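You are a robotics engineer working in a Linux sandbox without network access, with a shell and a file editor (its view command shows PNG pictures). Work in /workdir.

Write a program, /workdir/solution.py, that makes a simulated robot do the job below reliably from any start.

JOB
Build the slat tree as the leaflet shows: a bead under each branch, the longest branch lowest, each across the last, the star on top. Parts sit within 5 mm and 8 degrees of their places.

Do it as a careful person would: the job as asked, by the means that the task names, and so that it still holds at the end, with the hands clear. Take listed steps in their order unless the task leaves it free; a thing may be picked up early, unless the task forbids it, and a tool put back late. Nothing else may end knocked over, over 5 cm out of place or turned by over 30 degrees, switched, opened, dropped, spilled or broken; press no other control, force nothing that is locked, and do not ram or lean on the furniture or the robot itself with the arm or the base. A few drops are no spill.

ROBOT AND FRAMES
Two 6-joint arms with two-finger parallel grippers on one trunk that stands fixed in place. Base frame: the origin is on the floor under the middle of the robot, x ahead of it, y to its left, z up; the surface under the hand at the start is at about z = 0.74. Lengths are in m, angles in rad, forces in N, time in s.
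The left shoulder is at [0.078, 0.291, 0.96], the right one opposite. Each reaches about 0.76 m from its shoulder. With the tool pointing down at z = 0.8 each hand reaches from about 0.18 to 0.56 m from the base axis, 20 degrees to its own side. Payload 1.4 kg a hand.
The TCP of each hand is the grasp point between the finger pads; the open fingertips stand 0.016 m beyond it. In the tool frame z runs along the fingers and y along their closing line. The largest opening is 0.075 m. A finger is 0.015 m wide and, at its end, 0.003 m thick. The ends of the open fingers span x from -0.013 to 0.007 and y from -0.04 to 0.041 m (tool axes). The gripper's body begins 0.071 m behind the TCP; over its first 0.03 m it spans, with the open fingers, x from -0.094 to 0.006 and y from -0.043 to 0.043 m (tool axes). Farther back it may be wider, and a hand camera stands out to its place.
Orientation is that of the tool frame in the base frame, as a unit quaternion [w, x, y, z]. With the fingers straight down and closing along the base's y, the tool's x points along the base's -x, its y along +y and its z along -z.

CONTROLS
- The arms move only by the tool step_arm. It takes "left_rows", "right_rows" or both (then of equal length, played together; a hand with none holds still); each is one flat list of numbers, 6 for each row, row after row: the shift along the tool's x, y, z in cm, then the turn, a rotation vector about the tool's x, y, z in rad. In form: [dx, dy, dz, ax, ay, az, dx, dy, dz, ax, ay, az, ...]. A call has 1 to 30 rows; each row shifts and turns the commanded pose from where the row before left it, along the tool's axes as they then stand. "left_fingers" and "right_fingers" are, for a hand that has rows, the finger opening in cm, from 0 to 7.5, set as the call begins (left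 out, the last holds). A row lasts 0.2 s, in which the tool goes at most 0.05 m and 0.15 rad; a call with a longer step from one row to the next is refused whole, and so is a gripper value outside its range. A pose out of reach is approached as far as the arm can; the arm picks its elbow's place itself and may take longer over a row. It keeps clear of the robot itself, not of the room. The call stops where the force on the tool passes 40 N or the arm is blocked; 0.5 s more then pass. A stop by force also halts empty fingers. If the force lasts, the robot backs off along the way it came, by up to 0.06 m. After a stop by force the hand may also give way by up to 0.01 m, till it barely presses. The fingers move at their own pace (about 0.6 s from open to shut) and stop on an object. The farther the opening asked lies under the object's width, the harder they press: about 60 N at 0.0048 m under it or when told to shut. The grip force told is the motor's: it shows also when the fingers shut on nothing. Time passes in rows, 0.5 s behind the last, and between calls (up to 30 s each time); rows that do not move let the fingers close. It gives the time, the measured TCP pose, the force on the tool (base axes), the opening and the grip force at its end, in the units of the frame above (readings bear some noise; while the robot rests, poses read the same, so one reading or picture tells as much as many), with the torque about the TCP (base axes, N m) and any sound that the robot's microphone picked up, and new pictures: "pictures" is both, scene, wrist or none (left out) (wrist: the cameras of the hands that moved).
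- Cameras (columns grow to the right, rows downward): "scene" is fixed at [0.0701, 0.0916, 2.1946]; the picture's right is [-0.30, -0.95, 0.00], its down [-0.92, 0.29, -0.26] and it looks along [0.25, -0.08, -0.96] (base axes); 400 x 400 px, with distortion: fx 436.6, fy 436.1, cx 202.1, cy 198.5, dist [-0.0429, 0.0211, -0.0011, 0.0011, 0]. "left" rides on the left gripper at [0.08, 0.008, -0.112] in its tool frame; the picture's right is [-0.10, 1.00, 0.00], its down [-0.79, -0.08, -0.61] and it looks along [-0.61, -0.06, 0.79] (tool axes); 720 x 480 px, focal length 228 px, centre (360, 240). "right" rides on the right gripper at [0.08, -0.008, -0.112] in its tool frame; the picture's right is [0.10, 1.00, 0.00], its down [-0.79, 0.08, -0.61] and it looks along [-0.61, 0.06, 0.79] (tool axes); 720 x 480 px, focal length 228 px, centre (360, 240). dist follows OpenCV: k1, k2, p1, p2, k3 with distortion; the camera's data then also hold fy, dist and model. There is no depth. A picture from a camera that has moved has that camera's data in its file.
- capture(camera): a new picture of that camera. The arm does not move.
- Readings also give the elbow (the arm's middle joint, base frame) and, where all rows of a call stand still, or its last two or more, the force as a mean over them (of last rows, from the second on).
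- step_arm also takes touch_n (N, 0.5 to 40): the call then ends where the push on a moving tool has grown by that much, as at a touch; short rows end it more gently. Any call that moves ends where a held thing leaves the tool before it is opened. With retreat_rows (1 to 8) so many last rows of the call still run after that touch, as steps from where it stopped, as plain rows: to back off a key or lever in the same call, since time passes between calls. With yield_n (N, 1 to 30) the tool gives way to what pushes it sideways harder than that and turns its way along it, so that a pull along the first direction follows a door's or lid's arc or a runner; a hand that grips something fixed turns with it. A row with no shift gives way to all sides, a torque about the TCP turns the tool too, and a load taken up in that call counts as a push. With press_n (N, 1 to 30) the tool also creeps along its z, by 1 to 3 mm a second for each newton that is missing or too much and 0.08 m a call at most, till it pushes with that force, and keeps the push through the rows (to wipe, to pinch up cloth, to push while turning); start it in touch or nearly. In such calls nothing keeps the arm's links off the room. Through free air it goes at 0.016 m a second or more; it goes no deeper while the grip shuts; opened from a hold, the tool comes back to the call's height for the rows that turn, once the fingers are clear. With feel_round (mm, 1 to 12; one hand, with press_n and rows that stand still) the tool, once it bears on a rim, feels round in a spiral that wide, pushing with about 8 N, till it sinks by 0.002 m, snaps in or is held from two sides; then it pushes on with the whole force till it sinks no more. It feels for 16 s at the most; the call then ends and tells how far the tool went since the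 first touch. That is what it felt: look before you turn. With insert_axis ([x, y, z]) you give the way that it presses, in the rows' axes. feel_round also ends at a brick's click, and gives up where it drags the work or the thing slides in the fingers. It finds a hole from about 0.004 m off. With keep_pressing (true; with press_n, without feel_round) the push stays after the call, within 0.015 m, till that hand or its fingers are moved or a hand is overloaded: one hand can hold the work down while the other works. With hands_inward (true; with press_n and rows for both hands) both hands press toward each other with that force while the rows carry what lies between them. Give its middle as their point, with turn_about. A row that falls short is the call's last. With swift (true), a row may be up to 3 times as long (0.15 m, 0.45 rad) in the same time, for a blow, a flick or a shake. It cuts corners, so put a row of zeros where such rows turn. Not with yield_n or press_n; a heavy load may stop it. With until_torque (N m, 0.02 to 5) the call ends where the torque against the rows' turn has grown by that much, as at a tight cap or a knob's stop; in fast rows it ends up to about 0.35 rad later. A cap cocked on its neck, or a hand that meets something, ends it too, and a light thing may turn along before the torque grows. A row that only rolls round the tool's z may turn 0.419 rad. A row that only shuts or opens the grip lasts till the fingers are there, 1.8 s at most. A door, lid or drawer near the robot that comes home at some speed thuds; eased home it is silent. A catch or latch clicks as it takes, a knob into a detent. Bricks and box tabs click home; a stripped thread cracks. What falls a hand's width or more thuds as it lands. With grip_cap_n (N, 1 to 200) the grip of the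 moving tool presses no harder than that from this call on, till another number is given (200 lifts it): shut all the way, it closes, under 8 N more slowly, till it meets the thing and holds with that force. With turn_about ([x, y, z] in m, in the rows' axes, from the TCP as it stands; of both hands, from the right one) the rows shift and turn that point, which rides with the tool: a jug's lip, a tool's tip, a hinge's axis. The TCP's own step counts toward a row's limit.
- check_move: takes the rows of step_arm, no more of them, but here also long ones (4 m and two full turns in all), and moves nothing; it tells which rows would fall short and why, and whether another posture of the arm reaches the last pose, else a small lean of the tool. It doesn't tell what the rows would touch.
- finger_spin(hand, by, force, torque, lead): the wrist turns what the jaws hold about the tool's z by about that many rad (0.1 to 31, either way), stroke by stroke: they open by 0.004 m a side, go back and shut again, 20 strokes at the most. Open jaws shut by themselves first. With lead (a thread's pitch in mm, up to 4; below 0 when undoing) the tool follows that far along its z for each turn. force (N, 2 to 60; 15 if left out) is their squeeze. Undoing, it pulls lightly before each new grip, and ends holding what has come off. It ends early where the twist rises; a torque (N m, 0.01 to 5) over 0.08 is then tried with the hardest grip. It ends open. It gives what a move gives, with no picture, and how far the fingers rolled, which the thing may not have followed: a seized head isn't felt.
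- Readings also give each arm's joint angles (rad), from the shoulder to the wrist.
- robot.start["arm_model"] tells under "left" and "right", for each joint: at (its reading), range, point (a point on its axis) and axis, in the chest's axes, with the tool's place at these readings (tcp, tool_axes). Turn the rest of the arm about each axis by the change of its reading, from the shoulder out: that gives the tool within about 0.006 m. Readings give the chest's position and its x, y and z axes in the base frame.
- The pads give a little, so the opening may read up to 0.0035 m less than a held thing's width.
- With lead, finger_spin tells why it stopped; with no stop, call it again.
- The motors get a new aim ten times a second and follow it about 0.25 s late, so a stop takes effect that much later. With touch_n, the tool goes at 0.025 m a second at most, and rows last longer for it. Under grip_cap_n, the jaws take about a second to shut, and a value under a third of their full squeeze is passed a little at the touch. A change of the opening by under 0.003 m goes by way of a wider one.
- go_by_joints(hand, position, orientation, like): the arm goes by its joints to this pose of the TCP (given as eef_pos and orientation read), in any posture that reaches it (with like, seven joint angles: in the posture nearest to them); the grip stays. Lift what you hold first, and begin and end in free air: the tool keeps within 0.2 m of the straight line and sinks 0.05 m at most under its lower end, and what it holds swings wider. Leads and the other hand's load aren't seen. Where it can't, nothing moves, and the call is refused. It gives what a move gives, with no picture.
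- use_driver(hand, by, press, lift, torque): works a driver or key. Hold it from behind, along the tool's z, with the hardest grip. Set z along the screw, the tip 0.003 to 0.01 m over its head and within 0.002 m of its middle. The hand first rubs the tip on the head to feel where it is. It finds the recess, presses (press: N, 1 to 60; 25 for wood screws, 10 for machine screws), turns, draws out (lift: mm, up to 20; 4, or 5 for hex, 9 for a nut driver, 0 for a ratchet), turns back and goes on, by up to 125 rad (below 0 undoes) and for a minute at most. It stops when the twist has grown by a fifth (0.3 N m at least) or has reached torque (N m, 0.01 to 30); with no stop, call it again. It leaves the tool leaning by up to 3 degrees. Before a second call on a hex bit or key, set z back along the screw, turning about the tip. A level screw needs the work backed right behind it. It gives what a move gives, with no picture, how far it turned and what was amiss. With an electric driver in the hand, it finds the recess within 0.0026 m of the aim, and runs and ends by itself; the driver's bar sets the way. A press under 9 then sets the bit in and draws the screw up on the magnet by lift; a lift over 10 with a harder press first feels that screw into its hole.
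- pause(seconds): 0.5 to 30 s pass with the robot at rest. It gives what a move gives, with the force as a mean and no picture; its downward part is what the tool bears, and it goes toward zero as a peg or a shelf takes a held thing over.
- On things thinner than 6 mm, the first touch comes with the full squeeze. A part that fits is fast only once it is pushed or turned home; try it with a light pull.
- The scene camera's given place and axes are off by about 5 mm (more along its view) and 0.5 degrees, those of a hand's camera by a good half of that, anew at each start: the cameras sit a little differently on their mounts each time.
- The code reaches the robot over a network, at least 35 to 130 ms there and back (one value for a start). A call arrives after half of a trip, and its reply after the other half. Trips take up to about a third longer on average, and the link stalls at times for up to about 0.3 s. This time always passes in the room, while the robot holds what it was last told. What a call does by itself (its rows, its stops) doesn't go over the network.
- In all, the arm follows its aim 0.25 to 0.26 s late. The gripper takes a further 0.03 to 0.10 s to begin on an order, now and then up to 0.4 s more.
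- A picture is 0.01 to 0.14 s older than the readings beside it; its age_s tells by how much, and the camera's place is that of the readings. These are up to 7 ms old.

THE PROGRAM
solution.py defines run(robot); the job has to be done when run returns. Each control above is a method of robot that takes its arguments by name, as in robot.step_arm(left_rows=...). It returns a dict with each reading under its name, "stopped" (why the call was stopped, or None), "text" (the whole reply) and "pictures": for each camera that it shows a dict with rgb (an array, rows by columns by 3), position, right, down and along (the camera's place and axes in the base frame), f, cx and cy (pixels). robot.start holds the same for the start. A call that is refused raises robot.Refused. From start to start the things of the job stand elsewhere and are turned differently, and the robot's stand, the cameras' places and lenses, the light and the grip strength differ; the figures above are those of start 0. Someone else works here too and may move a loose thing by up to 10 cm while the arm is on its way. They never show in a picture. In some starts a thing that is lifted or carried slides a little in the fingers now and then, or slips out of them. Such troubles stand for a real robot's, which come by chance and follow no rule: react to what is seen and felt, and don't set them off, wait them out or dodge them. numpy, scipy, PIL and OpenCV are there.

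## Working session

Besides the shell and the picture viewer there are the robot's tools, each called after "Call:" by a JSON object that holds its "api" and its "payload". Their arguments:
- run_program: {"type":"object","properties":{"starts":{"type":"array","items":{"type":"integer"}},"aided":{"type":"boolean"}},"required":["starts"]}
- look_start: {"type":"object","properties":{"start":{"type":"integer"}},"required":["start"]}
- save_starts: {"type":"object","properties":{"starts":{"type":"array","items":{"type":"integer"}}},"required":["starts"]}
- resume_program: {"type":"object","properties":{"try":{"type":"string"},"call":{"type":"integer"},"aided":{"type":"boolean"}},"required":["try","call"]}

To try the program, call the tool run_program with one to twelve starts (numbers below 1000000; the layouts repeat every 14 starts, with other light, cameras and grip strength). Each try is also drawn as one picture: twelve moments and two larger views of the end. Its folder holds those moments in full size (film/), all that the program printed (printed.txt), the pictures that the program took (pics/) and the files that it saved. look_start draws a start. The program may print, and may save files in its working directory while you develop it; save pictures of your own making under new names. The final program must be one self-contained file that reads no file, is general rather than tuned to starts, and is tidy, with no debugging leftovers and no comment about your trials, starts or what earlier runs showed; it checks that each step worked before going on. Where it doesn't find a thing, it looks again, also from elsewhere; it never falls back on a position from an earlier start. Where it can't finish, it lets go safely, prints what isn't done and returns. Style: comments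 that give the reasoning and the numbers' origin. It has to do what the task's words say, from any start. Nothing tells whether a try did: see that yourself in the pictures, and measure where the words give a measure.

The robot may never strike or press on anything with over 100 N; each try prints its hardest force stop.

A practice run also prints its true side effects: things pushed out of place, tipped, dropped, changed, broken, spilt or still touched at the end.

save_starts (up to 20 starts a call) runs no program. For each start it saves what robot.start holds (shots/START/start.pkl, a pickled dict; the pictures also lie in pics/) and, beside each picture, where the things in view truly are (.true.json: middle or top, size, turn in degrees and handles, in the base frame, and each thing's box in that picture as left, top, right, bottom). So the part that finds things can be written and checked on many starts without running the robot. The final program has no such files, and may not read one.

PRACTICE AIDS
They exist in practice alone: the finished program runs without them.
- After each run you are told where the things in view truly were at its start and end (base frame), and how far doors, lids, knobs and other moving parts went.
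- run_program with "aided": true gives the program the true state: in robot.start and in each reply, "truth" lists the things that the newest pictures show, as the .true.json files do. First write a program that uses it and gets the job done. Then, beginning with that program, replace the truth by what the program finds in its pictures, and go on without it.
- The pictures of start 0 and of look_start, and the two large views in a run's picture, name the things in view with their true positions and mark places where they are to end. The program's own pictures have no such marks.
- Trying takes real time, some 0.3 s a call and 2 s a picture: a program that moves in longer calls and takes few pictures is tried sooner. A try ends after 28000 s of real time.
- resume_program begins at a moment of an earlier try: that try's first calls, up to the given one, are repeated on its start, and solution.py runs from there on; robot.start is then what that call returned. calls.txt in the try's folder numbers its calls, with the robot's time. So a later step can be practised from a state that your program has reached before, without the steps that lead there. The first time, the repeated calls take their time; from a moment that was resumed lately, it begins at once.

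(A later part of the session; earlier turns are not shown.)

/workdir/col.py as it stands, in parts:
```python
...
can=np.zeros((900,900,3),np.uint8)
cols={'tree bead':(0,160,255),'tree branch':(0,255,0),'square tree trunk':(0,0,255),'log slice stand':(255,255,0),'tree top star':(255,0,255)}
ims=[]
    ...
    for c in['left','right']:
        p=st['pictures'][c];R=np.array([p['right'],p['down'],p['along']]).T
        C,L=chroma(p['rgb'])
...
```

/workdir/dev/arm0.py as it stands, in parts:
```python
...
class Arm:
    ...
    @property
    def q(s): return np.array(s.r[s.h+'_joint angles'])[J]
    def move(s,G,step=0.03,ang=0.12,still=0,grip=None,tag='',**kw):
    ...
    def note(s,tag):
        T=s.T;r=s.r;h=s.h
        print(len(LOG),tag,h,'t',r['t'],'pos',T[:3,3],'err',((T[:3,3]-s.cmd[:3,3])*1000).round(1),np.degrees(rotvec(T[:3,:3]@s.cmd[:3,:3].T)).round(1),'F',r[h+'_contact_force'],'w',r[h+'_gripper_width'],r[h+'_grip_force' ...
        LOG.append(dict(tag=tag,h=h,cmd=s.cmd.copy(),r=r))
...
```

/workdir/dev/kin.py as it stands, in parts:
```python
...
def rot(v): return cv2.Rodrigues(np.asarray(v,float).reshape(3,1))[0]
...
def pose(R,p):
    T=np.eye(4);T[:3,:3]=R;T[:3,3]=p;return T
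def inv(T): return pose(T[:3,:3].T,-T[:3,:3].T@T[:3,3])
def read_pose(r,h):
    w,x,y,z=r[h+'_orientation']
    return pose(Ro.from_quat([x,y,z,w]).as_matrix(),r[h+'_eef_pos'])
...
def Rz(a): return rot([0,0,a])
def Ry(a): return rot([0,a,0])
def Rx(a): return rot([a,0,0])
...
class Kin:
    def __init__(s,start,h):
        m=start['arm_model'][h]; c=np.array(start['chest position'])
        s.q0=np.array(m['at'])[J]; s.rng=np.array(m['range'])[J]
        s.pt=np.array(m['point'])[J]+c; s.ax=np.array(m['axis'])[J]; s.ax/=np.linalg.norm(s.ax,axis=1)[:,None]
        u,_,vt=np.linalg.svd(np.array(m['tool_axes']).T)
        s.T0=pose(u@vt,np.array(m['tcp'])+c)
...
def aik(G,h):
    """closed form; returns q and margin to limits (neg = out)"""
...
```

View /workdir/v1.png

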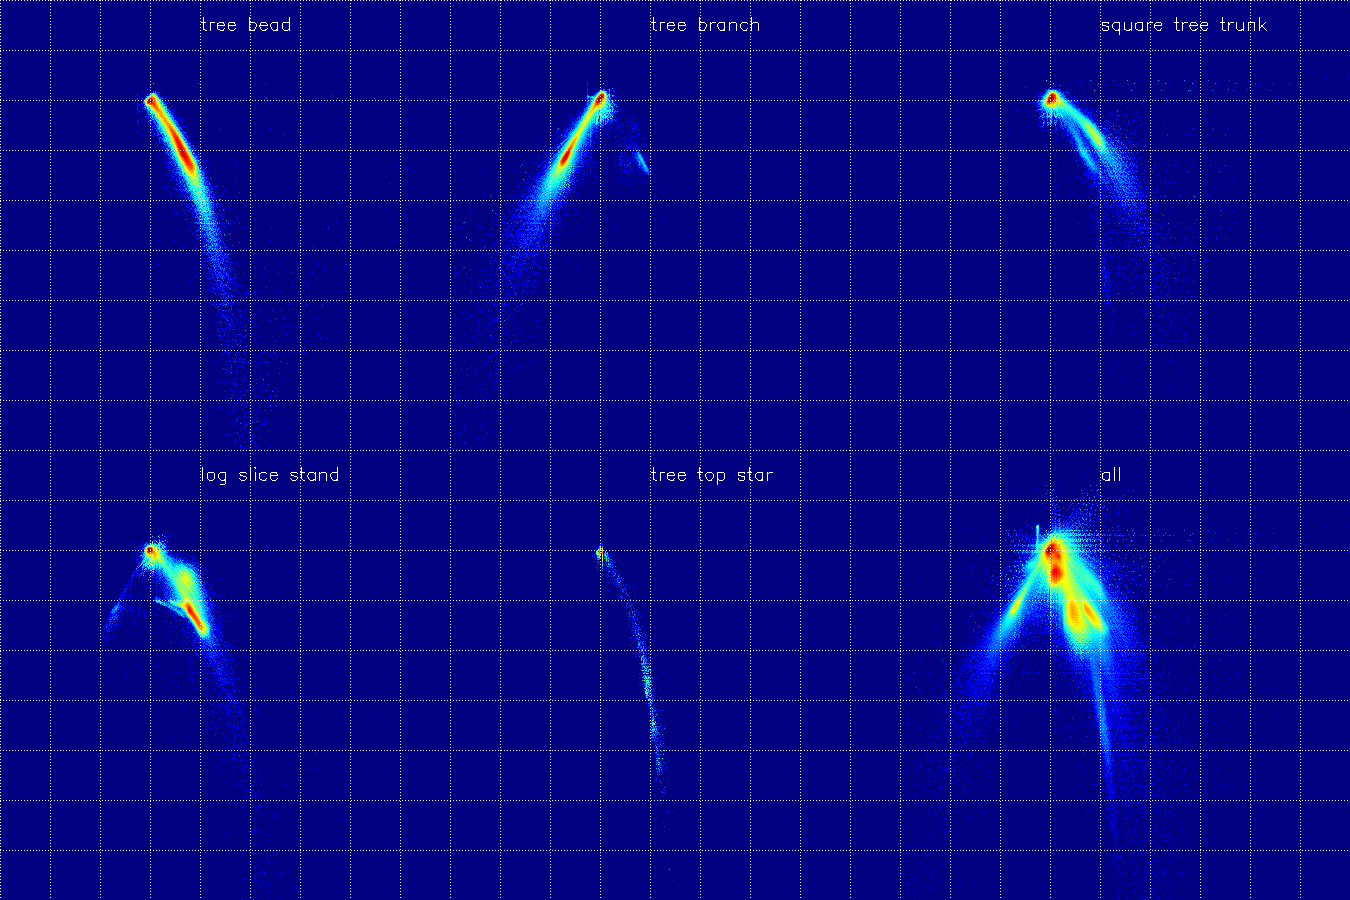

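View /workdir/v2.png

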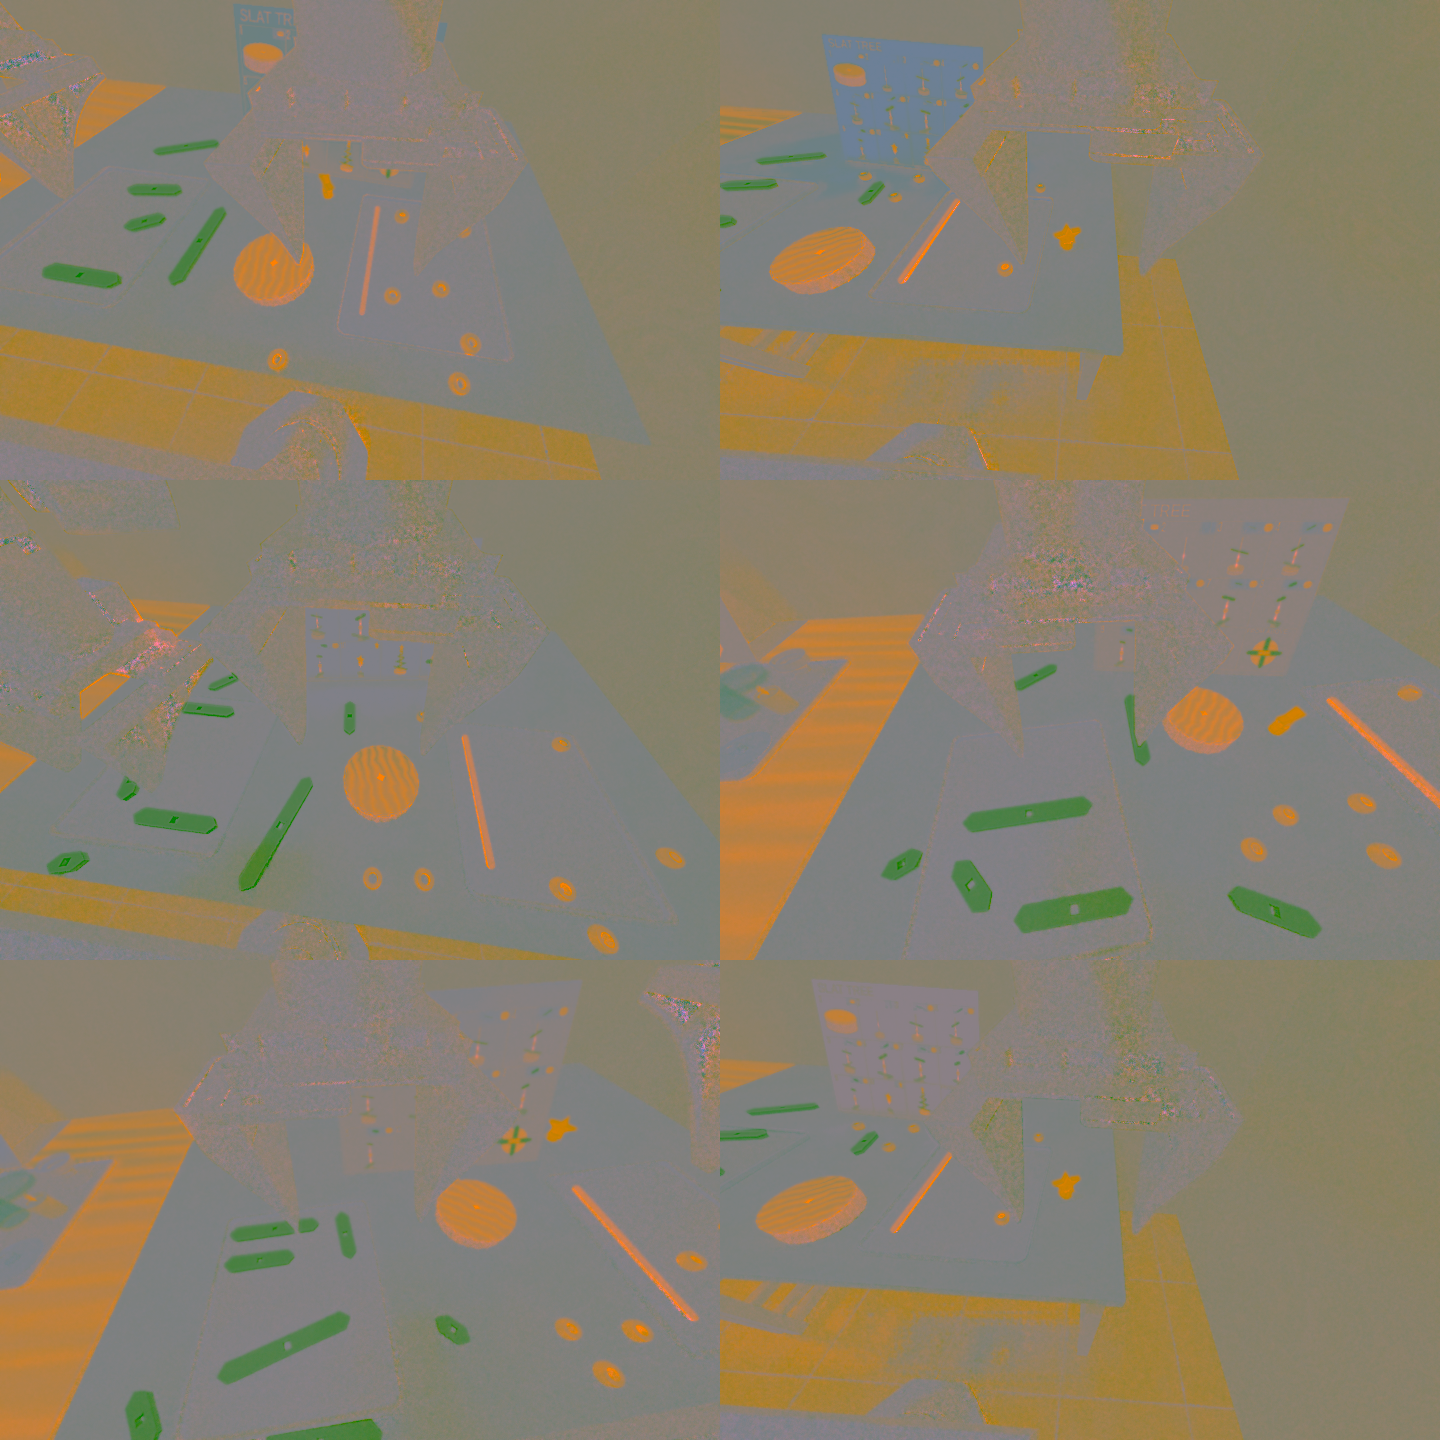

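```bash
cd /workdir/dev && cat > vis0.py <<'E'
from kin import *
F=227.7;C0=np.array([359.5,239.5])
def fk(q,h,full=False):
    sg=1 if h=='left' else -1
    R=Rz(-sg*q[0]);p0=np.array([0.06,0.3*sg,0.96]);y=R[:,1]
    p1=p0+R[:,0]*0.02;R1=R@Ry(q[1]);p2=p1+R1[:,2]*0.264
    R2=R1@Ry(q[2]-np.pi/2);p3=p2+R2@[0.245,0,0.06]
    R3=R2@Ry(q[3]);p4=p3+R3[:,0]*0.074
    R4=R3@Rz(sg*(q[4]-np.pi/2));R5=R4@Rx(-sg*q[5])@Ry(np.pi/2)
    T=pose(R5,p4+R5@[0.044,0,0.1663])
    if full: return T,np.array([p0,p1,p2,p3,p4,p4]),np.array([[0,0,-sg],y,y,y,sg*R3[:,2],-sg*R4[:,0]])
    return T
def ramp(x,a,b): return np.clip((x-a)/(b-a),0,1)
def apply(T,P): return P@T[:3,:3].T+T[:3,3]
def proj(Q): return Q[...,:2]/np.maximum(Q[...,2:],1e-3)*F+C0
def campose(p):
    u,_,vt=np.linalg.svd(np.array([p['right'],p['down'],p['along']]).T);return pose(u@vt,p['position'])
def chroma(rgb):
    L=np.log(cv2.GaussianBlur(rgb.astype(np.float32),(0,0),0.6)+4)
    return np.dstack([L[...,0]-L[...,1],L[...,1]-L[...,2]])
def white(p):
    g=np.array([[x,y,.74] for x in np.arange(.3,.7,.01) for y in np.arange(-.35,.4,.01)]);U=proj(apply(inv(campose(p)),g)).astype(int)
    U=U[(U[:,0]>0)&(U[:,0]<720)&(U[:,1]>0)&(U[:,1]<480)]
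    l=p['rgb'][U[:,1],U[:,0]].max(1);ok=(l>np.percentile(l,30))&(l<235)
    return np.median(chroma(p['rgb'])[U[:,1],U[:,0]][ok],0)
def member(kind,a,b):
    if kind=='branch': return ramp(-a,0.03,0.13)*ramp(b,0.0,0.1)
    if kind=='bead': return ramp(a+0.3*b,0.06,0.18)*ramp(a-0.36*b,-0.01,0.02)
    if kind=='trunk': return ramp(a,0.04,0.15)*ramp(a-0.62*b,-0.02,0.03)
    if kind=='star': return ramp(b,0.2,0.6)*ramp(a,0.03,0.1)
class View:
    def __init__(s,r,h,w):
        p=r['pictures'][h];s.rgb=p['rgb'];s.h=h;s.read=campose(p);s.T=s.read.copy();s.q=np.array(r[h+'_joint angles'])[J];s.r=r
        s.maps=np.dstack([s.rgb.astype(np.float32)@np.float32([.299,.587,.114]),chroma(s.rgb)-w.astype(np.float32)])
SH=dict(tip=0.012,bR=0.0135,btop=0.0107,bh=0.008,hole=0.0055,ch=0.004,ce=0.003,w=0.012,t=0.006)
def solid(kind,L,S=SH):
    if kind=='branch':
        return np.array([[sx*x,y,z] for sx in(1,-1) for x,y in((L/2,0),(L/2-S['tip'],S['w']),(L/2-S['tip'],-S['w'])) for z in(S['t'],-S['t'])])
    if kind=='bead':
        a=np.arange(32)*np.pi/16
        return np.vstack([np.c_[r*np.cos(a),r*np.sin(a),0*a+0.008*u] for u in np.linspace(-1,1,7) for r in[np.sqrt(S['bR']**2-(S['bR']**2-S['btop']**2)*u*u)]])
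    if kind=='trunk':
        return np.array([[sx*w,sy*w,sz*z] for sx in(1,-1) for sy in(1,-1) for sz in(1,-1) for w,z in((.005,.1185-S['ch']),(S['ce'],.1185))])
def ring(kind,S=SH):
    if kind=='branch': return np.array([[x*S['hole'],y*S['hole'],S['t']] for x,y in((1,1),(-1,1),(-1,-1),(1,-1))])
    a=np.arange(32)*np.pi/16
    return np.c_[S['bh']*np.cos(a),S['bh']*np.sin(a),0*a+.008]
def outline(P,T,gap=3):
    Q=apply(T,P)
    if Q[:,2].min()<0.01: return None
    U=proj(Q);i=cv2.convexHull(U.astype(np.float32),returnPoints=False)[:,0];j=np.roll(i,-1)
    d=U[j]-U[i];l=np.linalg.norm(d,axis=1)+1e-9;c=np.r_[0,np.cumsum(l)]
    s=np.arange(gap/2,c[-1],max(gap,c[-1]/300));k=np.searchsorted(c,s)-1;t=(s-c[k])/l[k]
    i,j=i[k],j[k];u=U[i]+d[k]*t[:,None];t=t*Q[i,2]/(t*Q[i,2]+(1-t)*Q[j,2])
    n=np.c_[d[k,1],-d[k,0]]/l[k,None]
    ok=(u>4).all(1)&(u<[715,475]).all(1)
    return i[ok],j[ok],t[ok],u[ok],n[ok]
def peak(g,k):
    r=np.arange(len(g));k=np.clip(k,1,g.shape[1]-2);a,b,c=g[r,k-1],g[r,k],g[r,k+1]
    return k+np.clip(0.5*(a-c)/np.minimum(a-2*b+c,-1e-6),-1,1)
def edges(v,kind,u,n,reach):
    s=np.arange(-reach-3,reach+3.01,0.5);xy=(u[:,None]+n[:,None]*s[None,:,None]).astype(np.float32)
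    tg=np.float32(n[:,None,::-1]*[1,-1])
    pr=sum(cv2.remap(v.maps,xy+tg*o,None,cv2.INTER_CUBIC,borderMode=cv2.BORDER_REPLICATE) for o in(-1,0,1))/3
    Y=pr[...,0];g=(Y[:,7:-5]-Y[:,5:-7]);s=s[6:-6];r=np.arange(len(u))
    if kind=='hole':
        k=g.argmax(1);return s[0]+0.5*peak(g,k),(g[r,k]>8)&(k>0)&(k<len(s)-1)
    m=member(kind,pr[...,1],pr[...,2]);c=np.cumsum(m,1)
    step=((c[:,5:-7]-c[:,:-12])-(c[:,11:-1]-c[:,6:-6]))/5
    k=(step-0.1*abs(s)/reach).argmax(1);ok=step[r,k]>0.35
    g=abs(g);k2=(g*np.exp(-0.5*((s-s[k][:,None])/1.3)**2)).argmax(1)
    return np.where(g[r,k2]>5,s[0]+0.5*peak(g,k2),s[0]+0.5*peak(step,k)),ok
def delta(x): return pose(rot(x[:3]),x[3:])
E
cat > m1.py <<'E'
from vis0 import *
import sys,json
np.set_printoptions(precision=2,suppress=True,linewidth=170)
out={}
for st in(0,5,3,12):
    log=pickle.load(open(f'../runs/003_start{st}/log.pkl','rb'));r0=log[0]['r']
    objs=[]
    for t in r0['truth']:
        k=t['name'].split()[-1]
        if k=='stand':continue
        R=Rz(np.radians(t['yaw']))
        if k=='trunk':R=R@Rx(np.pi/2)
        objs.append((k,t['size'][0],pose(R,t['centre'])))
    V=[]
    for h in('left','right'):
        w=white(r0['pictures'][h]);vs=[View(r0,h,w)]+[View(e['r'],h,w) for e in log[1:] if e['h']==h]
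        cm=[None]+[e['cmd'] for e in log[1:] if e['h']==h]
        th=[t for t in json.load(open(f'../shots/{st}/pics/000_{h}.true.json'))['things'] if 'box' in t and t['name'] in('tree bead','tree branch')]
        P0=np.array([t['centre'] for t in th]);B=np.array([t['box'] for t in th]);U0=(B[:,:2]+B[:,2:])/2-.5
        def cam(v,x): return fk(v.q+x[:6],h)@inv(fk(v.q,h))@v.read@delta(x[6:])
        pri=np.r_[[.02]*3,[.04]*3,[.005]*3,[.003]*3]
        data=[]
        def res(x):
            o=[(proj(apply(inv(cam(vs[0],x)),P0))-U0).ravel(),x/pri]
            for v,P,U,N in data:o.append(((proj(apply(inv(cam(v,x)),P))-U)*N).sum(1)*0.3)
            return np.concatenate(o)
        x=least_squares(res,np.zeros(12),loss='soft_l1').x
        for v,c in zip(vs,cm):
            T0=v.T=cam(v,x)
            for reach in(14,8,4,2,2):
                E=[]
                for oi,(k,L,T) in enumerate(objs):
                    for hole in ([0,1] if reach==2 and k!='trunk' else [0]):
                        P=ring(k) if hole else solid(k,L);o=outline(P,inv(v.T)@T)
                        if o is None or len(o[0])<6:continue
                        i,j,t,u,n=o;d,ok=edges(v,'hole' if hole else k,u,n,reach)
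                        if ok.mean()<0.6: continue
                        E.append((oi,hole,i[ok],j[ok],t[ok],(u+n*d[:,None])[ok],n[ok],apply(T,P[i]+(P[j]-P[i])*t[:,None])[ok]))
                if not E:break
                P,U,N=[np.vstack([e[m] for e in E]) for m in(7,5,6)]
                r=least_squares(lambda y:np.r_[((proj(apply(inv(T0@delta(y)),P))-U)*N).sum(1),y/np.repeat([.005,.002],3)],np.zeros(6),loss='soft_l1',f_scale=.5)
                v.T=T0@delta(r.x)
            if E:
                data.append((v,P,U,N));x=least_squares(res,x,loss='soft_l1').x
                V.append(dict(h=h,q=v.q,read=v.read,T=v.T,E=E,cmd=c,tool=read_pose(v.r,h),F=v.r.get(h+'_mean force',v.r[h+'_contact_force']),M=v.r[h+'_moment'],mad=np.median(abs(r.fun)),rgb=v.rgb,w=v.r[h+'_gripper_width']))
        print(st,h,np.degrees(x[:9]),x[9:]*1000,'mad model',np.median(abs(res(x)))/.3,'free',np.median([v['mad'] for v in V if v['h']==h]))
    out[st]=(objs,V)
pickle.dump(out,open('m1.pkl','wb'))
E
time python3 m1.py
```

```text
0 left [ 0.23  0.82  0.06  0.45  0.81  1.67 -0.33  0.59 -0.09] [-0.52  2.62  1.67] mad model 1.0117083368504352 free 0.2828191406008096
0 right [ 0.02  2.57 -1.97  1.7   0.36 -1.2  -0.03  0.04 -0.08] [-1.87  5.56 -1.76] mad model 1.7319388800264761 free 0.2317823803001851
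5 left [ 0.16  1.98 -0.53  2.51 -0.28  2.16  1.52 -1.59  1.94] [ 9.86 16.04 -0.05] mad model 2.157365246265848 free 0.3794779861092754
5 right [ 0.53 -1.48  1.77 -4.73 -0.    1.88 -0.82  0.03  0.03] [ 1.38 -3.27 -7.16] mad model 1.5751124664235705 free 0.20115027019480855
3 left [-0.07  0.74 -0.41  0.28  0.8   3.81  0.33 -0.18  0.01] [-2.52 -1.2  -1.73] mad model 0.7184733876498225 free 0.41047020389764854
3 right [ 0.29  0.33  0.31 -0.96  0.72  0.77 -0.02  0.06  0.03] [ 0.73  0.68 -0.32] mad model 0.6847761363912201 free 0.3646304554381402
12 left [-0.97 -0.31  0.2  -1.32 -2.58  0.26  0.04  0.49  0.21] [ 1.46 -1.76  0.16] mad model 0.8670341557321881 free 0.3154019457461788
12 right [-0.98  1.34 -1.13  1.39 -1.83  1.89 -0.07  0.17  0.17] [-0.77  4.29 -5.33] mad model 1.2727531533353766 free 0.3217242792565789
real	0m53.778s
user	1m20.472s
sys	0m1.498s
```

```bash
cd /workdir/dev && cat > m2.py <<'E'
from vis0 import *
np.set_printoptions(precision=2,suppress=True,linewidth=190)
D=pickle.load(open('m1.pkl','rb'))
ims=[]
for st,idx in((5,3),(5,9),(0,30),(12,35)):
    objs,V=D[st];v=V[idx];im=cv2.resize(v['rgb'][...,::-1],None,fx=1.3,fy=1.3,interpolation=cv2.INTER_CUBIC)
    for k,L,T in objs:
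        o=outline(solid(k,L),inv(v['T'])@T)
        if o is not None:
            for u in o[3]: im[int((u[1]+.5)*1.3),int((u[0]+.5)*1.3)]=(0,0,255)
    for e in v['E']:
        for u in e[5]: im[int((u[1]+.5)*1.3),int((u[0]+.5)*1.3)]=(255,255,0)
    ims.append(im[::-1,::-1])
cv2.imwrite('../v1.png',np.vstack([np.hstack(ims[:2]),np.hstack(ims[2:])]))
for st,h in((0,'right'),(5,'right')):
    for v in D[st][1]:
        if v['h']!=h or v['cmd'] is None:continue
        M=inv(fk(v['q'],h))@v['read']
        qt=aik(v['T']@inv(M),h)[0];qc=aik(v['cmd'],h)[0]
        print('%2d %.2f'%(len(v['E']),v['mad']),v['q'],np.degrees(qt-v['q']),np.degrees(qc-v['q']))
    print()
E
python3 m2.py
```

```text
20 0.18 [-0.6   0.1   1.61  1.2   0.89 -1.05] [ 0.96  0.86 -0.11  0.15 -0.08 -0.1 ] [-0.05  0.19 -0.16 -0.42 -0.86 -0.8 ]
12 0.17 [-0.18 -0.13  1.8   0.98  1.51 -0.04] [ 0.18  0.83  0.07  0.34  0.15 -1.25] [ 0.17 -0.49  0.49 -0.57  0.77  0.66]
 6 0.17 [0.22 0.15 1.91 0.69 1.9  0.7 ] [-0.38  1.14 -0.79  1.07  0.25 -2.1 ] [ 0.38 -0.09  0.04 -0.24  0.82  0.91]
 8 0.25 [ 0.47  0.3   1.77  1.07  1.66 -1.01] [-0.15  1.66 -1.39  0.88  0.69 -1.52] [ 0.01  0.2  -0.18  0.48 -0.49 -0.82]
16 0.18 [-0.02  0.48  1.63  0.71  1.33 -0.48] [ 0.2   1.57 -1.76  1.53  0.44 -1.27] [-0.18  0.2  -0.38 -0.46 -0.66  0.57]
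21 0.23 [-0.56  0.37  1.37  1.4   1.43 -0.55] [ 0.34  1.08 -0.46  0.7  -0.47 -1.  ] [-0.06 -1.11  0.42  0.58  0.4  -0.53]
 9 0.22 [ 0.71 -0.02  2.13  0.82  2.35  1.11] [-0.88  0.99 -0.22 -0.09  0.77 -3.13] [ 0.27 -0.03  0.02 -0.33  0.79  1.18]
14 0.29 [ 0.41  0.11  1.72  1.14  1.2  -1.05] [ 0.52  1.74 -1.    0.57  0.91 -0.84] [-0.25  0.17 -0.02  0.64 -0.53 -0.98]
16 0.27 [ 0.14  0.28  1.81  1.02  1.45 -1.48] [ 0.55  1.57 -1.53  1.24  0.22 -0.8 ] [-0.08  0.78 -0.06 -0.92  0.38 -0.9 ]
17 0.24 [ 0.34  0.71  1.03  1.16  1.41 -0.19] [-0.19  2.7  -3.58  2.43  0.75 -1.73] [ 0.06 -0.    0.6  -0.17 -0.39  0.57]
 7 0.17 [0.26 0.44 1.54 0.95 2.   1.22] [ 0.05  1.47 -1.37  1.6   0.5  -1.86] [ 0.1  -0.25  0.24 -0.65  0.76  0.73]
 6 0.13 [-0.23  0.12  1.6   0.95  1.47 -0.1 ] [ 0.33  1.63 -1.13  1.14  0.3  -0.99] [-0.24 -0.18  0.1  -0.5  -0.65 -1.  ]
 3 0.03 [-0.34  0.22  1.91  0.54  1.51 -0.3 ] [ 0.27  2.19 -2.18  1.96 -0.49 -1.36] [ 0.08 -0.22  0.52 -0.84  0.4  -0.71]
 7 0.22 [0.17 0.41 1.16 1.15 1.76 0.11] [ 0.05  1.27 -1.27  1.24  0.45 -1.56] [ 0.11 -0.08  0.34  0.41  0.59  0.51]
15 0.22 [ 0.    0.38  1.52  1.35  0.98 -1.52] [ 1.    1.51 -1.66  0.8   0.46 -0.5 ] [-0.01 -0.52  0.69 -0.12 -0.43 -0.52]
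14 0.23 [ 0.36 -0.16  1.85  1.24  0.95 -1.22] [ 1.01  1.67 -0.91  0.34  1.18 -0.67] [ 0.53 -0.77  0.89 -1.06 -0.27  1.14]
 5 0.13 [-0.49  0.06  2.08  0.67  1.56 -0.04] [ 0.96  0.26  0.09  0.67  0.39 -0.72] [-0.28 -0.14  0.6  -0.77  0.48  0.27]
19 0.28 [ 0.12  0.74  1.15  1.22  1.42 -0.18] [ 0.17  1.91 -2.58  1.77  0.61 -1.33] [ 0.17 -0.63  0.59  0.35 -0.33 -0.58]
27 0.23 [ 0.3   0.43  1.39  1.31  1.55 -0.18] [-0.2   1.83 -1.83  1.2   0.53 -1.49] [ 0.24 -0.97  0.88  0.02  0.69 -0.17]
15 0.29 [ 0.28  0.16  1.76  0.59  1.16 -0.52] [ 0.37  2.07 -1.67  1.31  0.83 -1.35] [ 0.22 -0.48  0.3  -0.95 -0.33 -0.39]
17 0.27 [ 0.33  0.12  1.83  1.07  1.03 -1.2 ] [ 0.46  1.73 -1.25  0.64  1.   -0.71] [ 0.25 -0.37  0.22  0.46 -0.44 -0.39]
 2 0.29 [-0.14 -0.1   1.9   0.74  2.14  0.68] [ 0.46  1.98 -2.5   3.24  0.38 -0.8 ] [ 0.08 -0.31  0.19 -0.7   0.59  0.43]

21 0.20 [ 0.23  0.27  1.81  0.77  1.6  -0.15] [ 0.99 -5.39  6.09 -6.31  0.25  2.26] [ 0.11  0.42  0.05 -0.37  0.45  0.61]
17 0.16 [ 0.01  0.13  2.21  0.07  1.64 -0.02] [ 0.41 -5.88  6.09 -6.04 -0.1   1.31] [-0.09 -0.4   0.63 -0.81  0.33  0.19]
19 0.19 [ 0.23 -0.36  2.33  0.48  1.29 -0.35] [ 1.43 -6.68  4.03 -3.4   1.12  2.38] [ 0.04  0.63 -0.63  0.73 -0.41 -0.41]
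15 0.14 [ 0.12  0.08  1.84  0.6   1.07 -0.84] [ 0.67 -5.7   5.54 -5.55  0.27  1.71] [ 0.06  0.43 -0.51  0.65 -0.55 -0.66]
17 0.14 [-0.49  0.23  1.83  1.03  1.41 -0.26] [-2.09 -5.36  5.29 -5.86 -1.23 -0.46] [0.12 0.2  0.04 0.25 0.45 0.66]
 7 0.37 [-0.4   0.03  1.81  0.72  1.68 -0.11] [-1.72 -5.71  5.51 -5.83 -1.84  0.66] [-0.16 -0.01  0.07 -0.83  0.35  0.4 ]
18 0.20 [ 0.18  0.13  1.67  1.14  1.38 -0.34] [ 0.96 -5.71  5.75 -6.05  0.34  2.52] [-0.11  0.27  0.09  0.15 -0.36 -0.51]
12 0.22 [-0.21  0.32  1.91  0.56  1.38 -1.16] [-0.93 -5.6   6.52 -6.62 -1.04  0.66] [ 0.03  0.48 -0.08 -0.49 -0.21 -0.45]
16 0.20 [-0.03  0.04  1.86  1.03  1.39 -1.2 ] [-0.48 -5.83  5.23 -5.17 -0.55  1.21] [-0.16 -0.19 -0.39  0.71  0.08 -0.45]
13 0.21 [-0.43  0.38  1.69  1.12  1.5  -1.02] [-1.72 -5.18  5.93 -6.62 -1.17 -0.13] [ 0.29 -0.13  0.1   0.31  0.33  0.48]
15 0.35 [-0.25  0.36  1.78  1.21  1.44 -1.84] [-1.59 -5.28  6.24 -6.94 -0.64  0.33] [ 0.29 -0.21  0.08  0.   -0.39 -0.25]
17 0.20 [ 0.41  0.36  1.66  0.96  1.59 -0.31] [ 1.63 -5.13  6.64 -7.    0.48  2.91] [-0.4  -0.22  0.31 -0.64  0.38  0.2 ]
10 0.36 [-0.36  0.23  1.99  0.42  1.56  0.01] [-1.41 -5.36  5.96 -6.53 -1.48  0.45] [ 0.15 -0.82  0.87 -0.98 -0.21  0.67]
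23 0.22 [ 0.32 -0.12  2.25  0.43  1.65  0.15] [ 1.9  -5.68  4.36 -4.12  1.09  2.57] [ 0.44 -0.11  0.08  0.51  0.61  0.85]
22 0.18 [-0.37 -0.3   2.39  0.49  1.13 -0.72] [-2.46 -6.21  3.58 -2.42 -2.19 -0.59] [ 0.16  0.42 -0.14  0.46 -0.25 -0.54]
21 0.18 [-0.23  0.4   1.23  1.39  1.57 -0.57] [-1.06 -6.22  7.5  -7.27 -0.99  0.67] [-0.04  0.23  0.14  0.22  0.35  0.28]
19 0.23 [ 0.11  0.48  1.44  1.34  1.74 -0.25] [ 0.36 -5.74  7.48 -7.52 -0.42  2.17] [-0.09 -0.47  1.21 -0.83  0.68  0.49]
24 0.24 [ 0.39 -0.1   2.25  0.49  1.67  0.15] [ 2.1  -5.35  4.19 -4.08  1.39  2.86] [ 0.13  0.19  0.12 -0.88 -0.11  0.35]
17 0.23 [0.02 0.59 1.3  1.29 1.51 0.23] [ 0.27 -6.27  8.66 -8.44  0.    1.77] [-0.06  0.23  0.07  0.21 -0.4   0.41]
21 0.21 [ 0.34  0.57  0.92  1.28  1.34 -0.3 ] [ 1.25 -6.92 10.49 -9.08  0.94  2.63] [ 0.34 -1.28  2.06 -1.32 -0.09 -0.43]
19 0.16 [-0.27 -0.4   2.01  1.07  1.41  0.13] [-1.45 -5.92  2.91 -3.07 -1.25  0.18] [-0.6  -0.19  0.19 -0.69  0.2  -0.07]
10 0.26 [-0.21  0.72  1.1   1.3   1.39 -1.52] [-1.1  -7.11 10.7  -9.29 -0.73  0.69] [-0.09 -0.63  0.96  0.05 -0.18 -0.67]
```

View /workdir/v1.png

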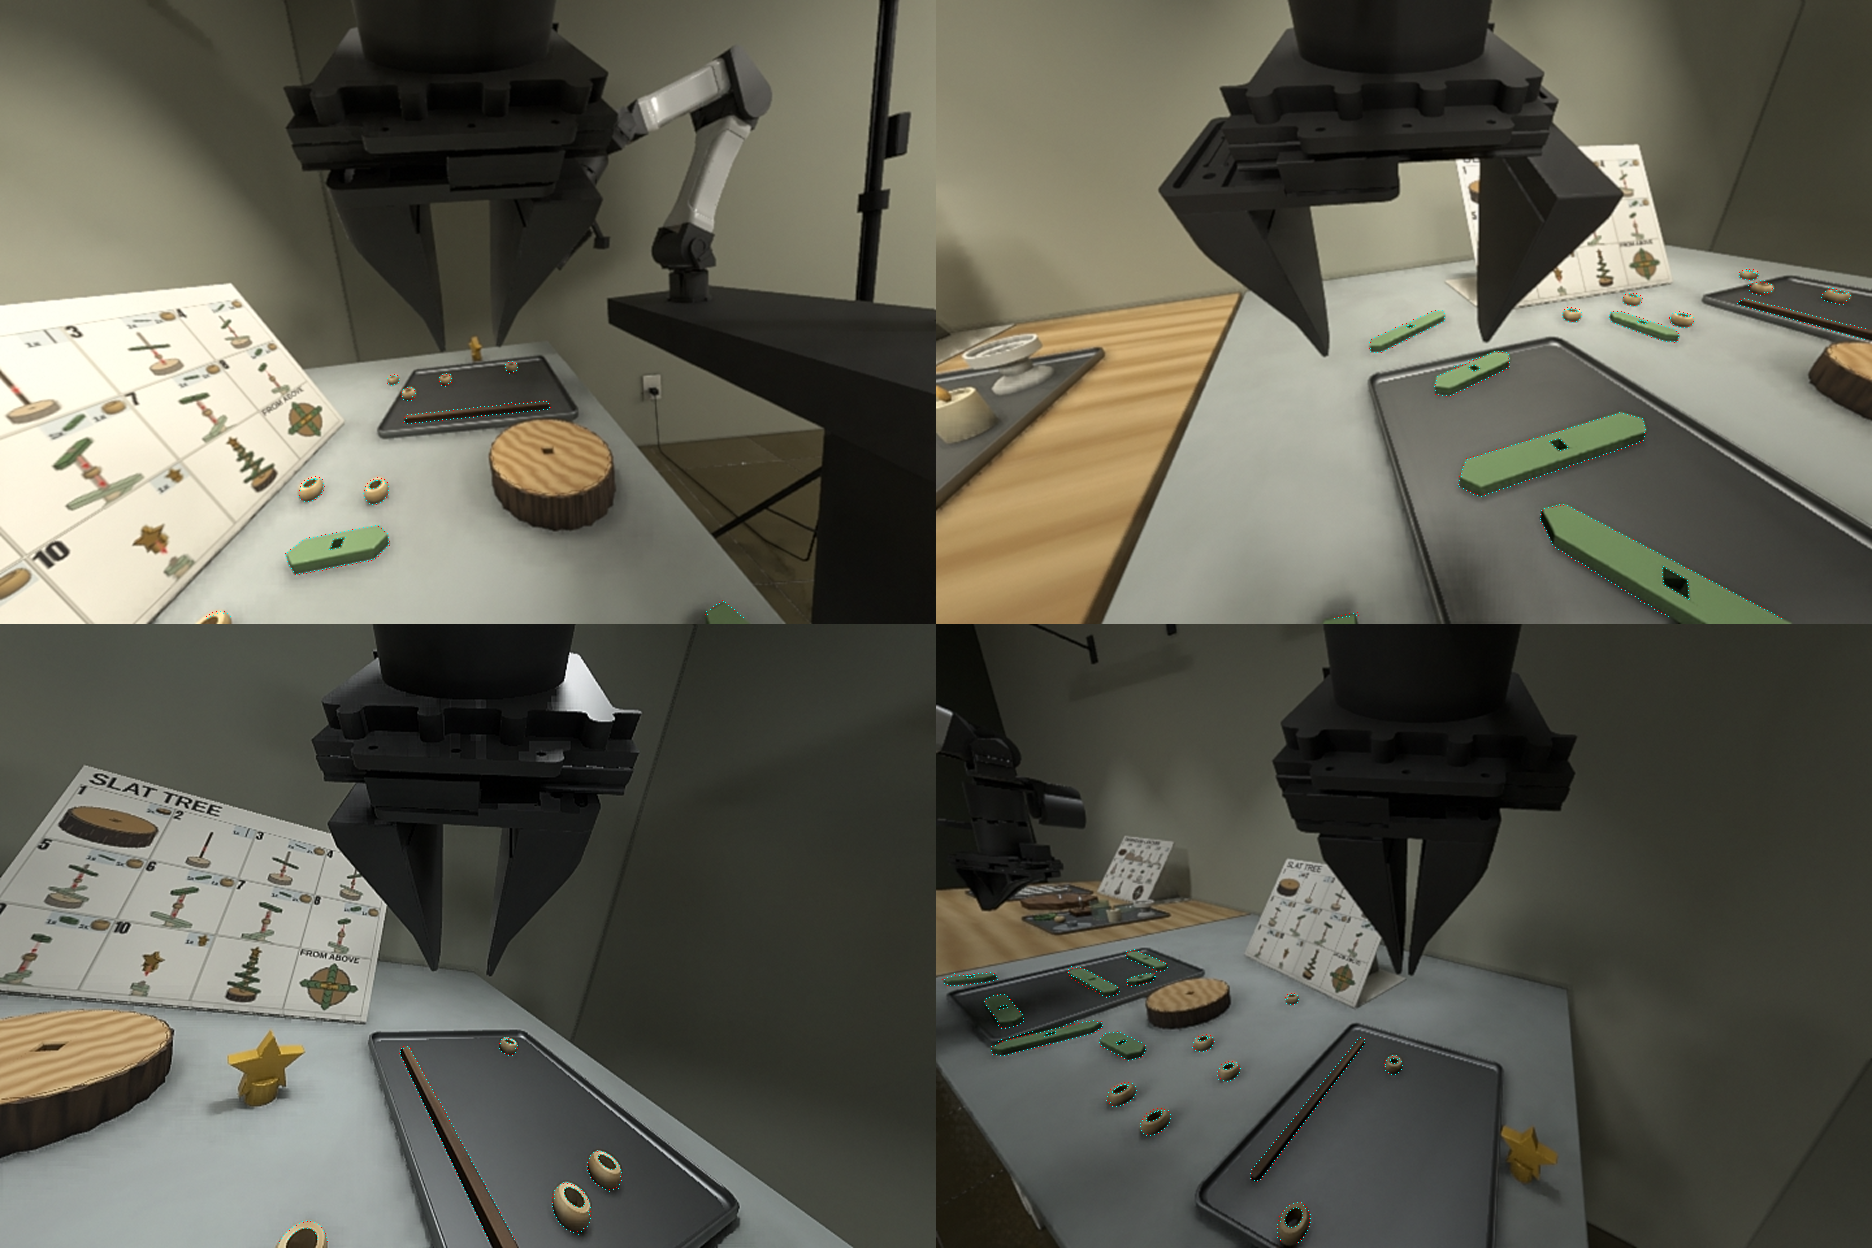

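```bash
cd /workdir/dev && cat > m3.py <<'E'
# alternate: refine shape + object poses + free camera poses; then store information matrices
from vis0 import *
np.set_printoptions(precision=2,suppress=True,linewidth=190)
D=pickle.load(open('m1.pkl','rb'))
S=dict(SH)
def pts(objs,e,S,T=None):
    k,L,T0=objs[e[0]];P=ring(k,S) if e[1] else solid(k,L,S)
    return apply(T0 if T is None else T,P[e[2]]+(P[e[3]]-P[e[2]])*e[4][:,None])
def rs(T,P,U,N): return ((proj(apply(inv(T),P))-U)*N).sum(1)
for it in range(4):
    for st,(objs,V) in D.items():
        for oi,(k,L,T) in enumerate(objs):
            d=[(v['T'],pts(objs,e,S,np.eye(4)),e[5],e[6]) for v in V if v['mad']<0.6 for e in v['E'] if e[0]==oi]
            f=lambda x:pose(Rz(x[2]*(k!='bead'))@T[:3,:3],T[:3,3]+[x[0],x[1],0])
            r=least_squares(lambda x:np.concatenate([rs(c,apply(f(x),P),U,N) for c,P,U,N in d]+[x*100]),np.zeros(3),loss='soft_l1',f_scale=.3)
            objs[oi]=(k,L,f(r.x))
        for v in V:
            P=np.vstack([pts(objs,e,S) for e in v['E']]);U,N=[np.vstack([e[m] for e in v['E']]) for m in(5,6)]
            r=least_squares(lambda y:rs(v['T']@delta(y),P,U,N),np.zeros(6),loss='soft_l1',f_scale=.3)
            v['T']=v['T']@delta(r.x);v['mad']=np.median(abs(r.fun));v['H']=r.jac.T@r.jac/len(P)
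    keys=list(S)
    d=[(objs,v,e) for objs,V in D.values() for v in V if v['mad']<0.5 for e in v['E'] if len(e[2])>(15 if e[1] else 35)]
    r=least_squares(lambda x:np.concatenate([rs(v['T'],pts(o,e,dict(zip(keys,x/1000))),e[5],e[6]) for o,v,e in d]),np.array([S[k] for k in keys])*1000,loss='soft_l1',f_scale=.3,max_nfev=6)
    S=dict(zip(keys,r.x/1000));print(dict(zip(keys,r.x.round(2).tolist())),np.median(abs(r.fun)))
pickle.dump(D,open('m3.pkl','wb'))
E
export OMP_NUM_THREADS=1; time python3 m3.py
cat > m4.py <<'E'
from vis0 import *
np.set_printoptions(precision=2,suppress=True,linewidth=220)
D=pickle.load(open('m3.pkl','rb'))
def grav(q,h):
    T,P,A=fk(q,h,True)
    ms=[(1,1.2,(P[1]+P[2])/2),(2,1.0,(P[2]+P[3])/2),(3,.45,(P[3]+P[4])/2),(4,.4,apply(T,np.array([-.044,0,-.15]))),(5,.6,apply(T,np.array([-.044,0,-.09])))]
    return np.array([sum(m*np.cross(c-P[j],[0,0,-9.8])@A[j] for k,m,c in ms if k>=j) for j in range(6)])
sc=dict(off=[.04]*6,cam=[.005]*3+[.003]*3,sh=[.03]*3,g=[.003]*6,bl=[.003]*6,fr=[.3]*6,gs=[.003]*6,gain=[.01]*6,frac=[1.],br=[.02]*3)
for st,(objs,VV) in D.items():
  for h in('left','right'):
    V=[v for v in VV if v['h']==h and v['cmd'] is not None and v['mad']<.4 and len(v['E'])>5]
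    for v in V:
        v['g']=grav(v['q'],h);v['e']=aik(v['cmd'],h)[0]-v['q'];v['S']=np.linalg.cholesky(v['H']).T;v['fk']=fk(v['q'],h);v['M']=inv(v['fk'])@v['read']
    print(st,h,len(V),end=' ')
    for use in(['sh'],['frac'],['sh','frac'],['sh','g'],['sh','g','br'],['sh','g','gain'],['sh','g','fr'],['sh','g','gs'],['sh','g','bl'],['sh','g','bl','gs']):
        use=['off','cam']+use;s=np.concatenate([sc[k] for k in use])
        def un(x):
            p={k:np.zeros(len(sc[k])) for k in sc};i=0
            for k in use:p[k]=(x*s)[i:i+len(sc[k])];i+=len(sc[k])
            return p
        def res(x):
            p=un(x);o=[]
            for v in V:
                T=fk(v['q']*(1+p['gain'])+p['off']+p['g']*v['g']+p['bl']*np.tanh(v['e']/.003)+p['fr']*v['e']+p['gs']*np.tanh(v['g']/.1),h)
                T[:3,3]+=p['frac']*(v['fk'][:3,3]-T[:3,3]);T=pose(rot(p['br']),p['sh'])@T@v['M']
                d=inv(v['T'])@T;o.append(v['S']@np.r_[cv2.Rodrigues(d[:3,:3])[0][:,0],d[:3,3]])
            return np.r_[np.concatenate(o),x*.15]
        r=least_squares(res,np.zeros(len(s)),max_nfev=6)
        print('+'.join(use[2:]),'%.2f'%np.sqrt((r.fun[:6*len(V)]**2).sum()/len(V)),end=' | ')
    p=un(r.x);print('\n   off',np.degrees(p['off']),'cam',np.degrees(p['cam'][:3]),p['cam'][3:]*1e3,'sh',p['sh']*1e3,'\n   g',np.degrees(p['g']),'bl',np.degrees(p['bl']),'gs',np.degrees(p['gs']))
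E
time python3 m4.py
```

```text
{'tip': 11.23, 'bR': 13.52, 'btop': 10.81, 'bh': 7.23, 'hole': 5.21, 'ch': 4.12, 'ce': 2.68, 'w': 11.8, 't': 5.7} 0.1709410932936925
{'tip': 11.15, 'bR': 13.53, 'btop': 10.83, 'bh': 7.22, 'hole': 5.2, 'ch': 4.17, 'ce': 2.57, 'w': 11.8, 't': 5.64} 0.14869097992669306
{'tip': 11.15, 'bR': 13.53, 'btop': 10.83, 'bh': 7.21, 'hole': 5.2, 'ch': 4.19, 'ce': 2.53, 'w': 11.8, 't': 5.63} 0.14685360569034428
{'tip': 11.15, 'bR': 13.52, 'btop': 10.83, 'bh': 7.21, 'hole': 5.2, 'ch': 4.2, 'ce': 2.51, 'w': 11.81, 't': 5.62} 0.1466273889765728
0 left 19 sh 1.01 | frac 1.62 | sh+frac 0.95 | sh+g 0.93 | sh+g+br 0.78 | sh+g+gain 0.87 | sh+g+fr 0.82 | sh+g+gs 0.92 | sh+g+bl 0.79 | sh+g+bl+gs 0.79 | 
   off [ 0.08 -0.68  0.31  0.17  0.94  2.03] cam [ 0. -0. -0.] [-0.  0. -0.] sh [ 8.3  -1.28  2.31] 
   g [ 0.    0.04  0.21  0.19 -0.29  0.  ] bl [-0.08 -0.03 -0.04  0.01 -0.18 -0.05] gs [-0.   -0.    0.   -0.06 -0.05  0.  ]
0 right 19 sh 1.50 | frac 2.39 | sh+frac 1.40 | sh+g 1.36 | sh+g+br 0.94 | sh+g+gain 1.13 | sh+g+fr 1.10 | sh+g+gs 1.29 | sh+g+bl 1.06 | sh+g+bl+gs 1.02 | 
   off [-0.14  0.47  1.04 -0.04  0.36 -1.64] cam [ 0. -0. -0.] [-0. -0.  0.] sh [9.84 3.19 5.04] 
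   g [-0.   -0.01  0.05 -0.15 -1.75  0.  ] bl [-0.27  0.16  0.21 -0.11 -0.22 -0.11] gs [0.   0.   0.01 0.23 0.07 0.  ]
5 left 22 sh 0.89 | frac 2.82 | sh+frac 0.82 | sh+g 0.72 | sh+g+br 0.64 | sh+g+gain 0.69 | sh+g+fr 0.62 | sh+g+gs 0.71 | sh+g+bl 0.66 | sh+g+bl+gs 0.65 | 
   off [-0.3  -2.2   2.72  4.15 -0.18 -1.29] cam [0. 0. 0.] [ 0. -0.  0.] sh [24.03 -1.33 -7.5 ] 
   g [-0.    0.12 -0.25  0.45 -0.07 -0.  ] bl [ 0.01 -0.03 -0.03 -0.08 -0.08  0.05] gs [ 0.   -0.01  0.02  0.06 -0.17  0.  ]
5 right 22 sh 1.29 | frac 1.88 | sh+frac 1.24 | sh+g 1.10 | sh+g+br 0.61 | sh+g+gain 1.08 | sh+g+fr 1.00 | sh+g+gs 1.07 | sh+g+bl 1.02 | sh+g+bl+gs 0.99 | 
   off [ 0.15 -1.91  2.16 -6.39 -0.51  1.56] cam [ 0. -0. -0.] [0. 0. 0.] sh [-12.75  -2.9    7.64] 
   g [ 0.    0.12  0.02  0.25 -0.09  0.  ] bl [-0.05  0.    0.04  0.02 -0.14  0.02] gs [ 0.   -0.01  0.01  0.25 -0.02  0.  ]
3 left 22 sh 1.12 | frac 1.15 | sh+frac 0.96 | sh+g 0.93 | sh+g+br 0.89 | sh+g+gain 0.88 | sh+g+fr 0.75 | sh+g+gs 0.87 | sh+g+bl 0.79 | sh+g+bl+gs 0.75 | 
   off [ 0.68 -0.84 -0.77  1.01  0.69  4.08] cam [-0.  0.  0.] [ 0. -0. -0.] sh [ 0.19  4.08 -7.8 ] 
   g [ 0.    0.05  0.12 -0.03  0.23  0.  ] bl [-0.14 -0.03  0.08 -0.07 -0.04  0.01] gs [ 0.   -0.   -0.   -0.14  0.35  0.  ]
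3 right 15 sh 0.55 | frac 0.60 | sh+frac 0.53 | sh+g 0.46 | sh+g+br 0.42 | sh+g+gain 0.45 | sh+g+fr 0.41 | sh+g+gs 0.37 | sh+g+bl 0.40 | sh+g+bl+gs 0.27 | 
   off [ 0.16 -0.19 -0.2   0.32  0.71  0.76] cam [-0.  0. -0.] [-0. -0.  0.] sh [-1.44  1.31 -6.35] 
   g [ 0.    0.01 -0.12 -0.12 -0.09  0.  ] bl [-0.01  0.06 -0.04 -0.05 -0.08 -0.09] gs [-0.   -0.   -0.    0.28  0.01  0.  ]
12 left 20 sh 1.48 | frac 1.47 | sh+frac 1.46 | sh+g 1.40 | sh+g+br 1.25 | sh+g+gain 1.27 | sh+g+fr 1.24 | sh+g+gs 1.36 | sh+g+bl 1.20 | sh+g+bl+gs 1.13 | 
   off [-1.31 -1.69 -1.63 -2.08 -2.9  -0.07] cam [-0.  0.  0.] [ 0.  0. -0.] sh [ 0.28  3.15 -2.27] 
   g [-0.    0.11  0.56 -0.78 -0.23  0.  ] bl [ 0.18  0.13  0.28 -0.02 -0.1  -0.2 ] gs [ 0.   -0.01 -0.01  0.23 -0.01  0.  ]
12 right 21 sh 1.11 | frac 1.66 | sh+frac 1.11 | sh+g 0.80 | sh+g+br 0.63 | sh+g+gain 0.78 | sh+g+fr 0.71 | sh+g+gs 0.78 | sh+g+bl 0.70 | sh+g+bl+gs 0.70 | 
   off [-0.18 -0.76  0.08  0.16 -2.06  2.45] cam [0. 0. 0.] [-0. -0. -0.] sh [ 7.48 -6.86  5.69] 
   g [-0.    0.06  0.24  0.45  0.09  0.  ] bl [ 0.04 -0.15 -0.03  0.02 -0.11 -0.09] gs [-0.   -0.   -0.    0.08  0.13  0.  ]
real	0m18.666s
user	0m17.682s
sys	0m0.531s

real	0m27.225s
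user	0m26.557s
sys	0m0.159s
```

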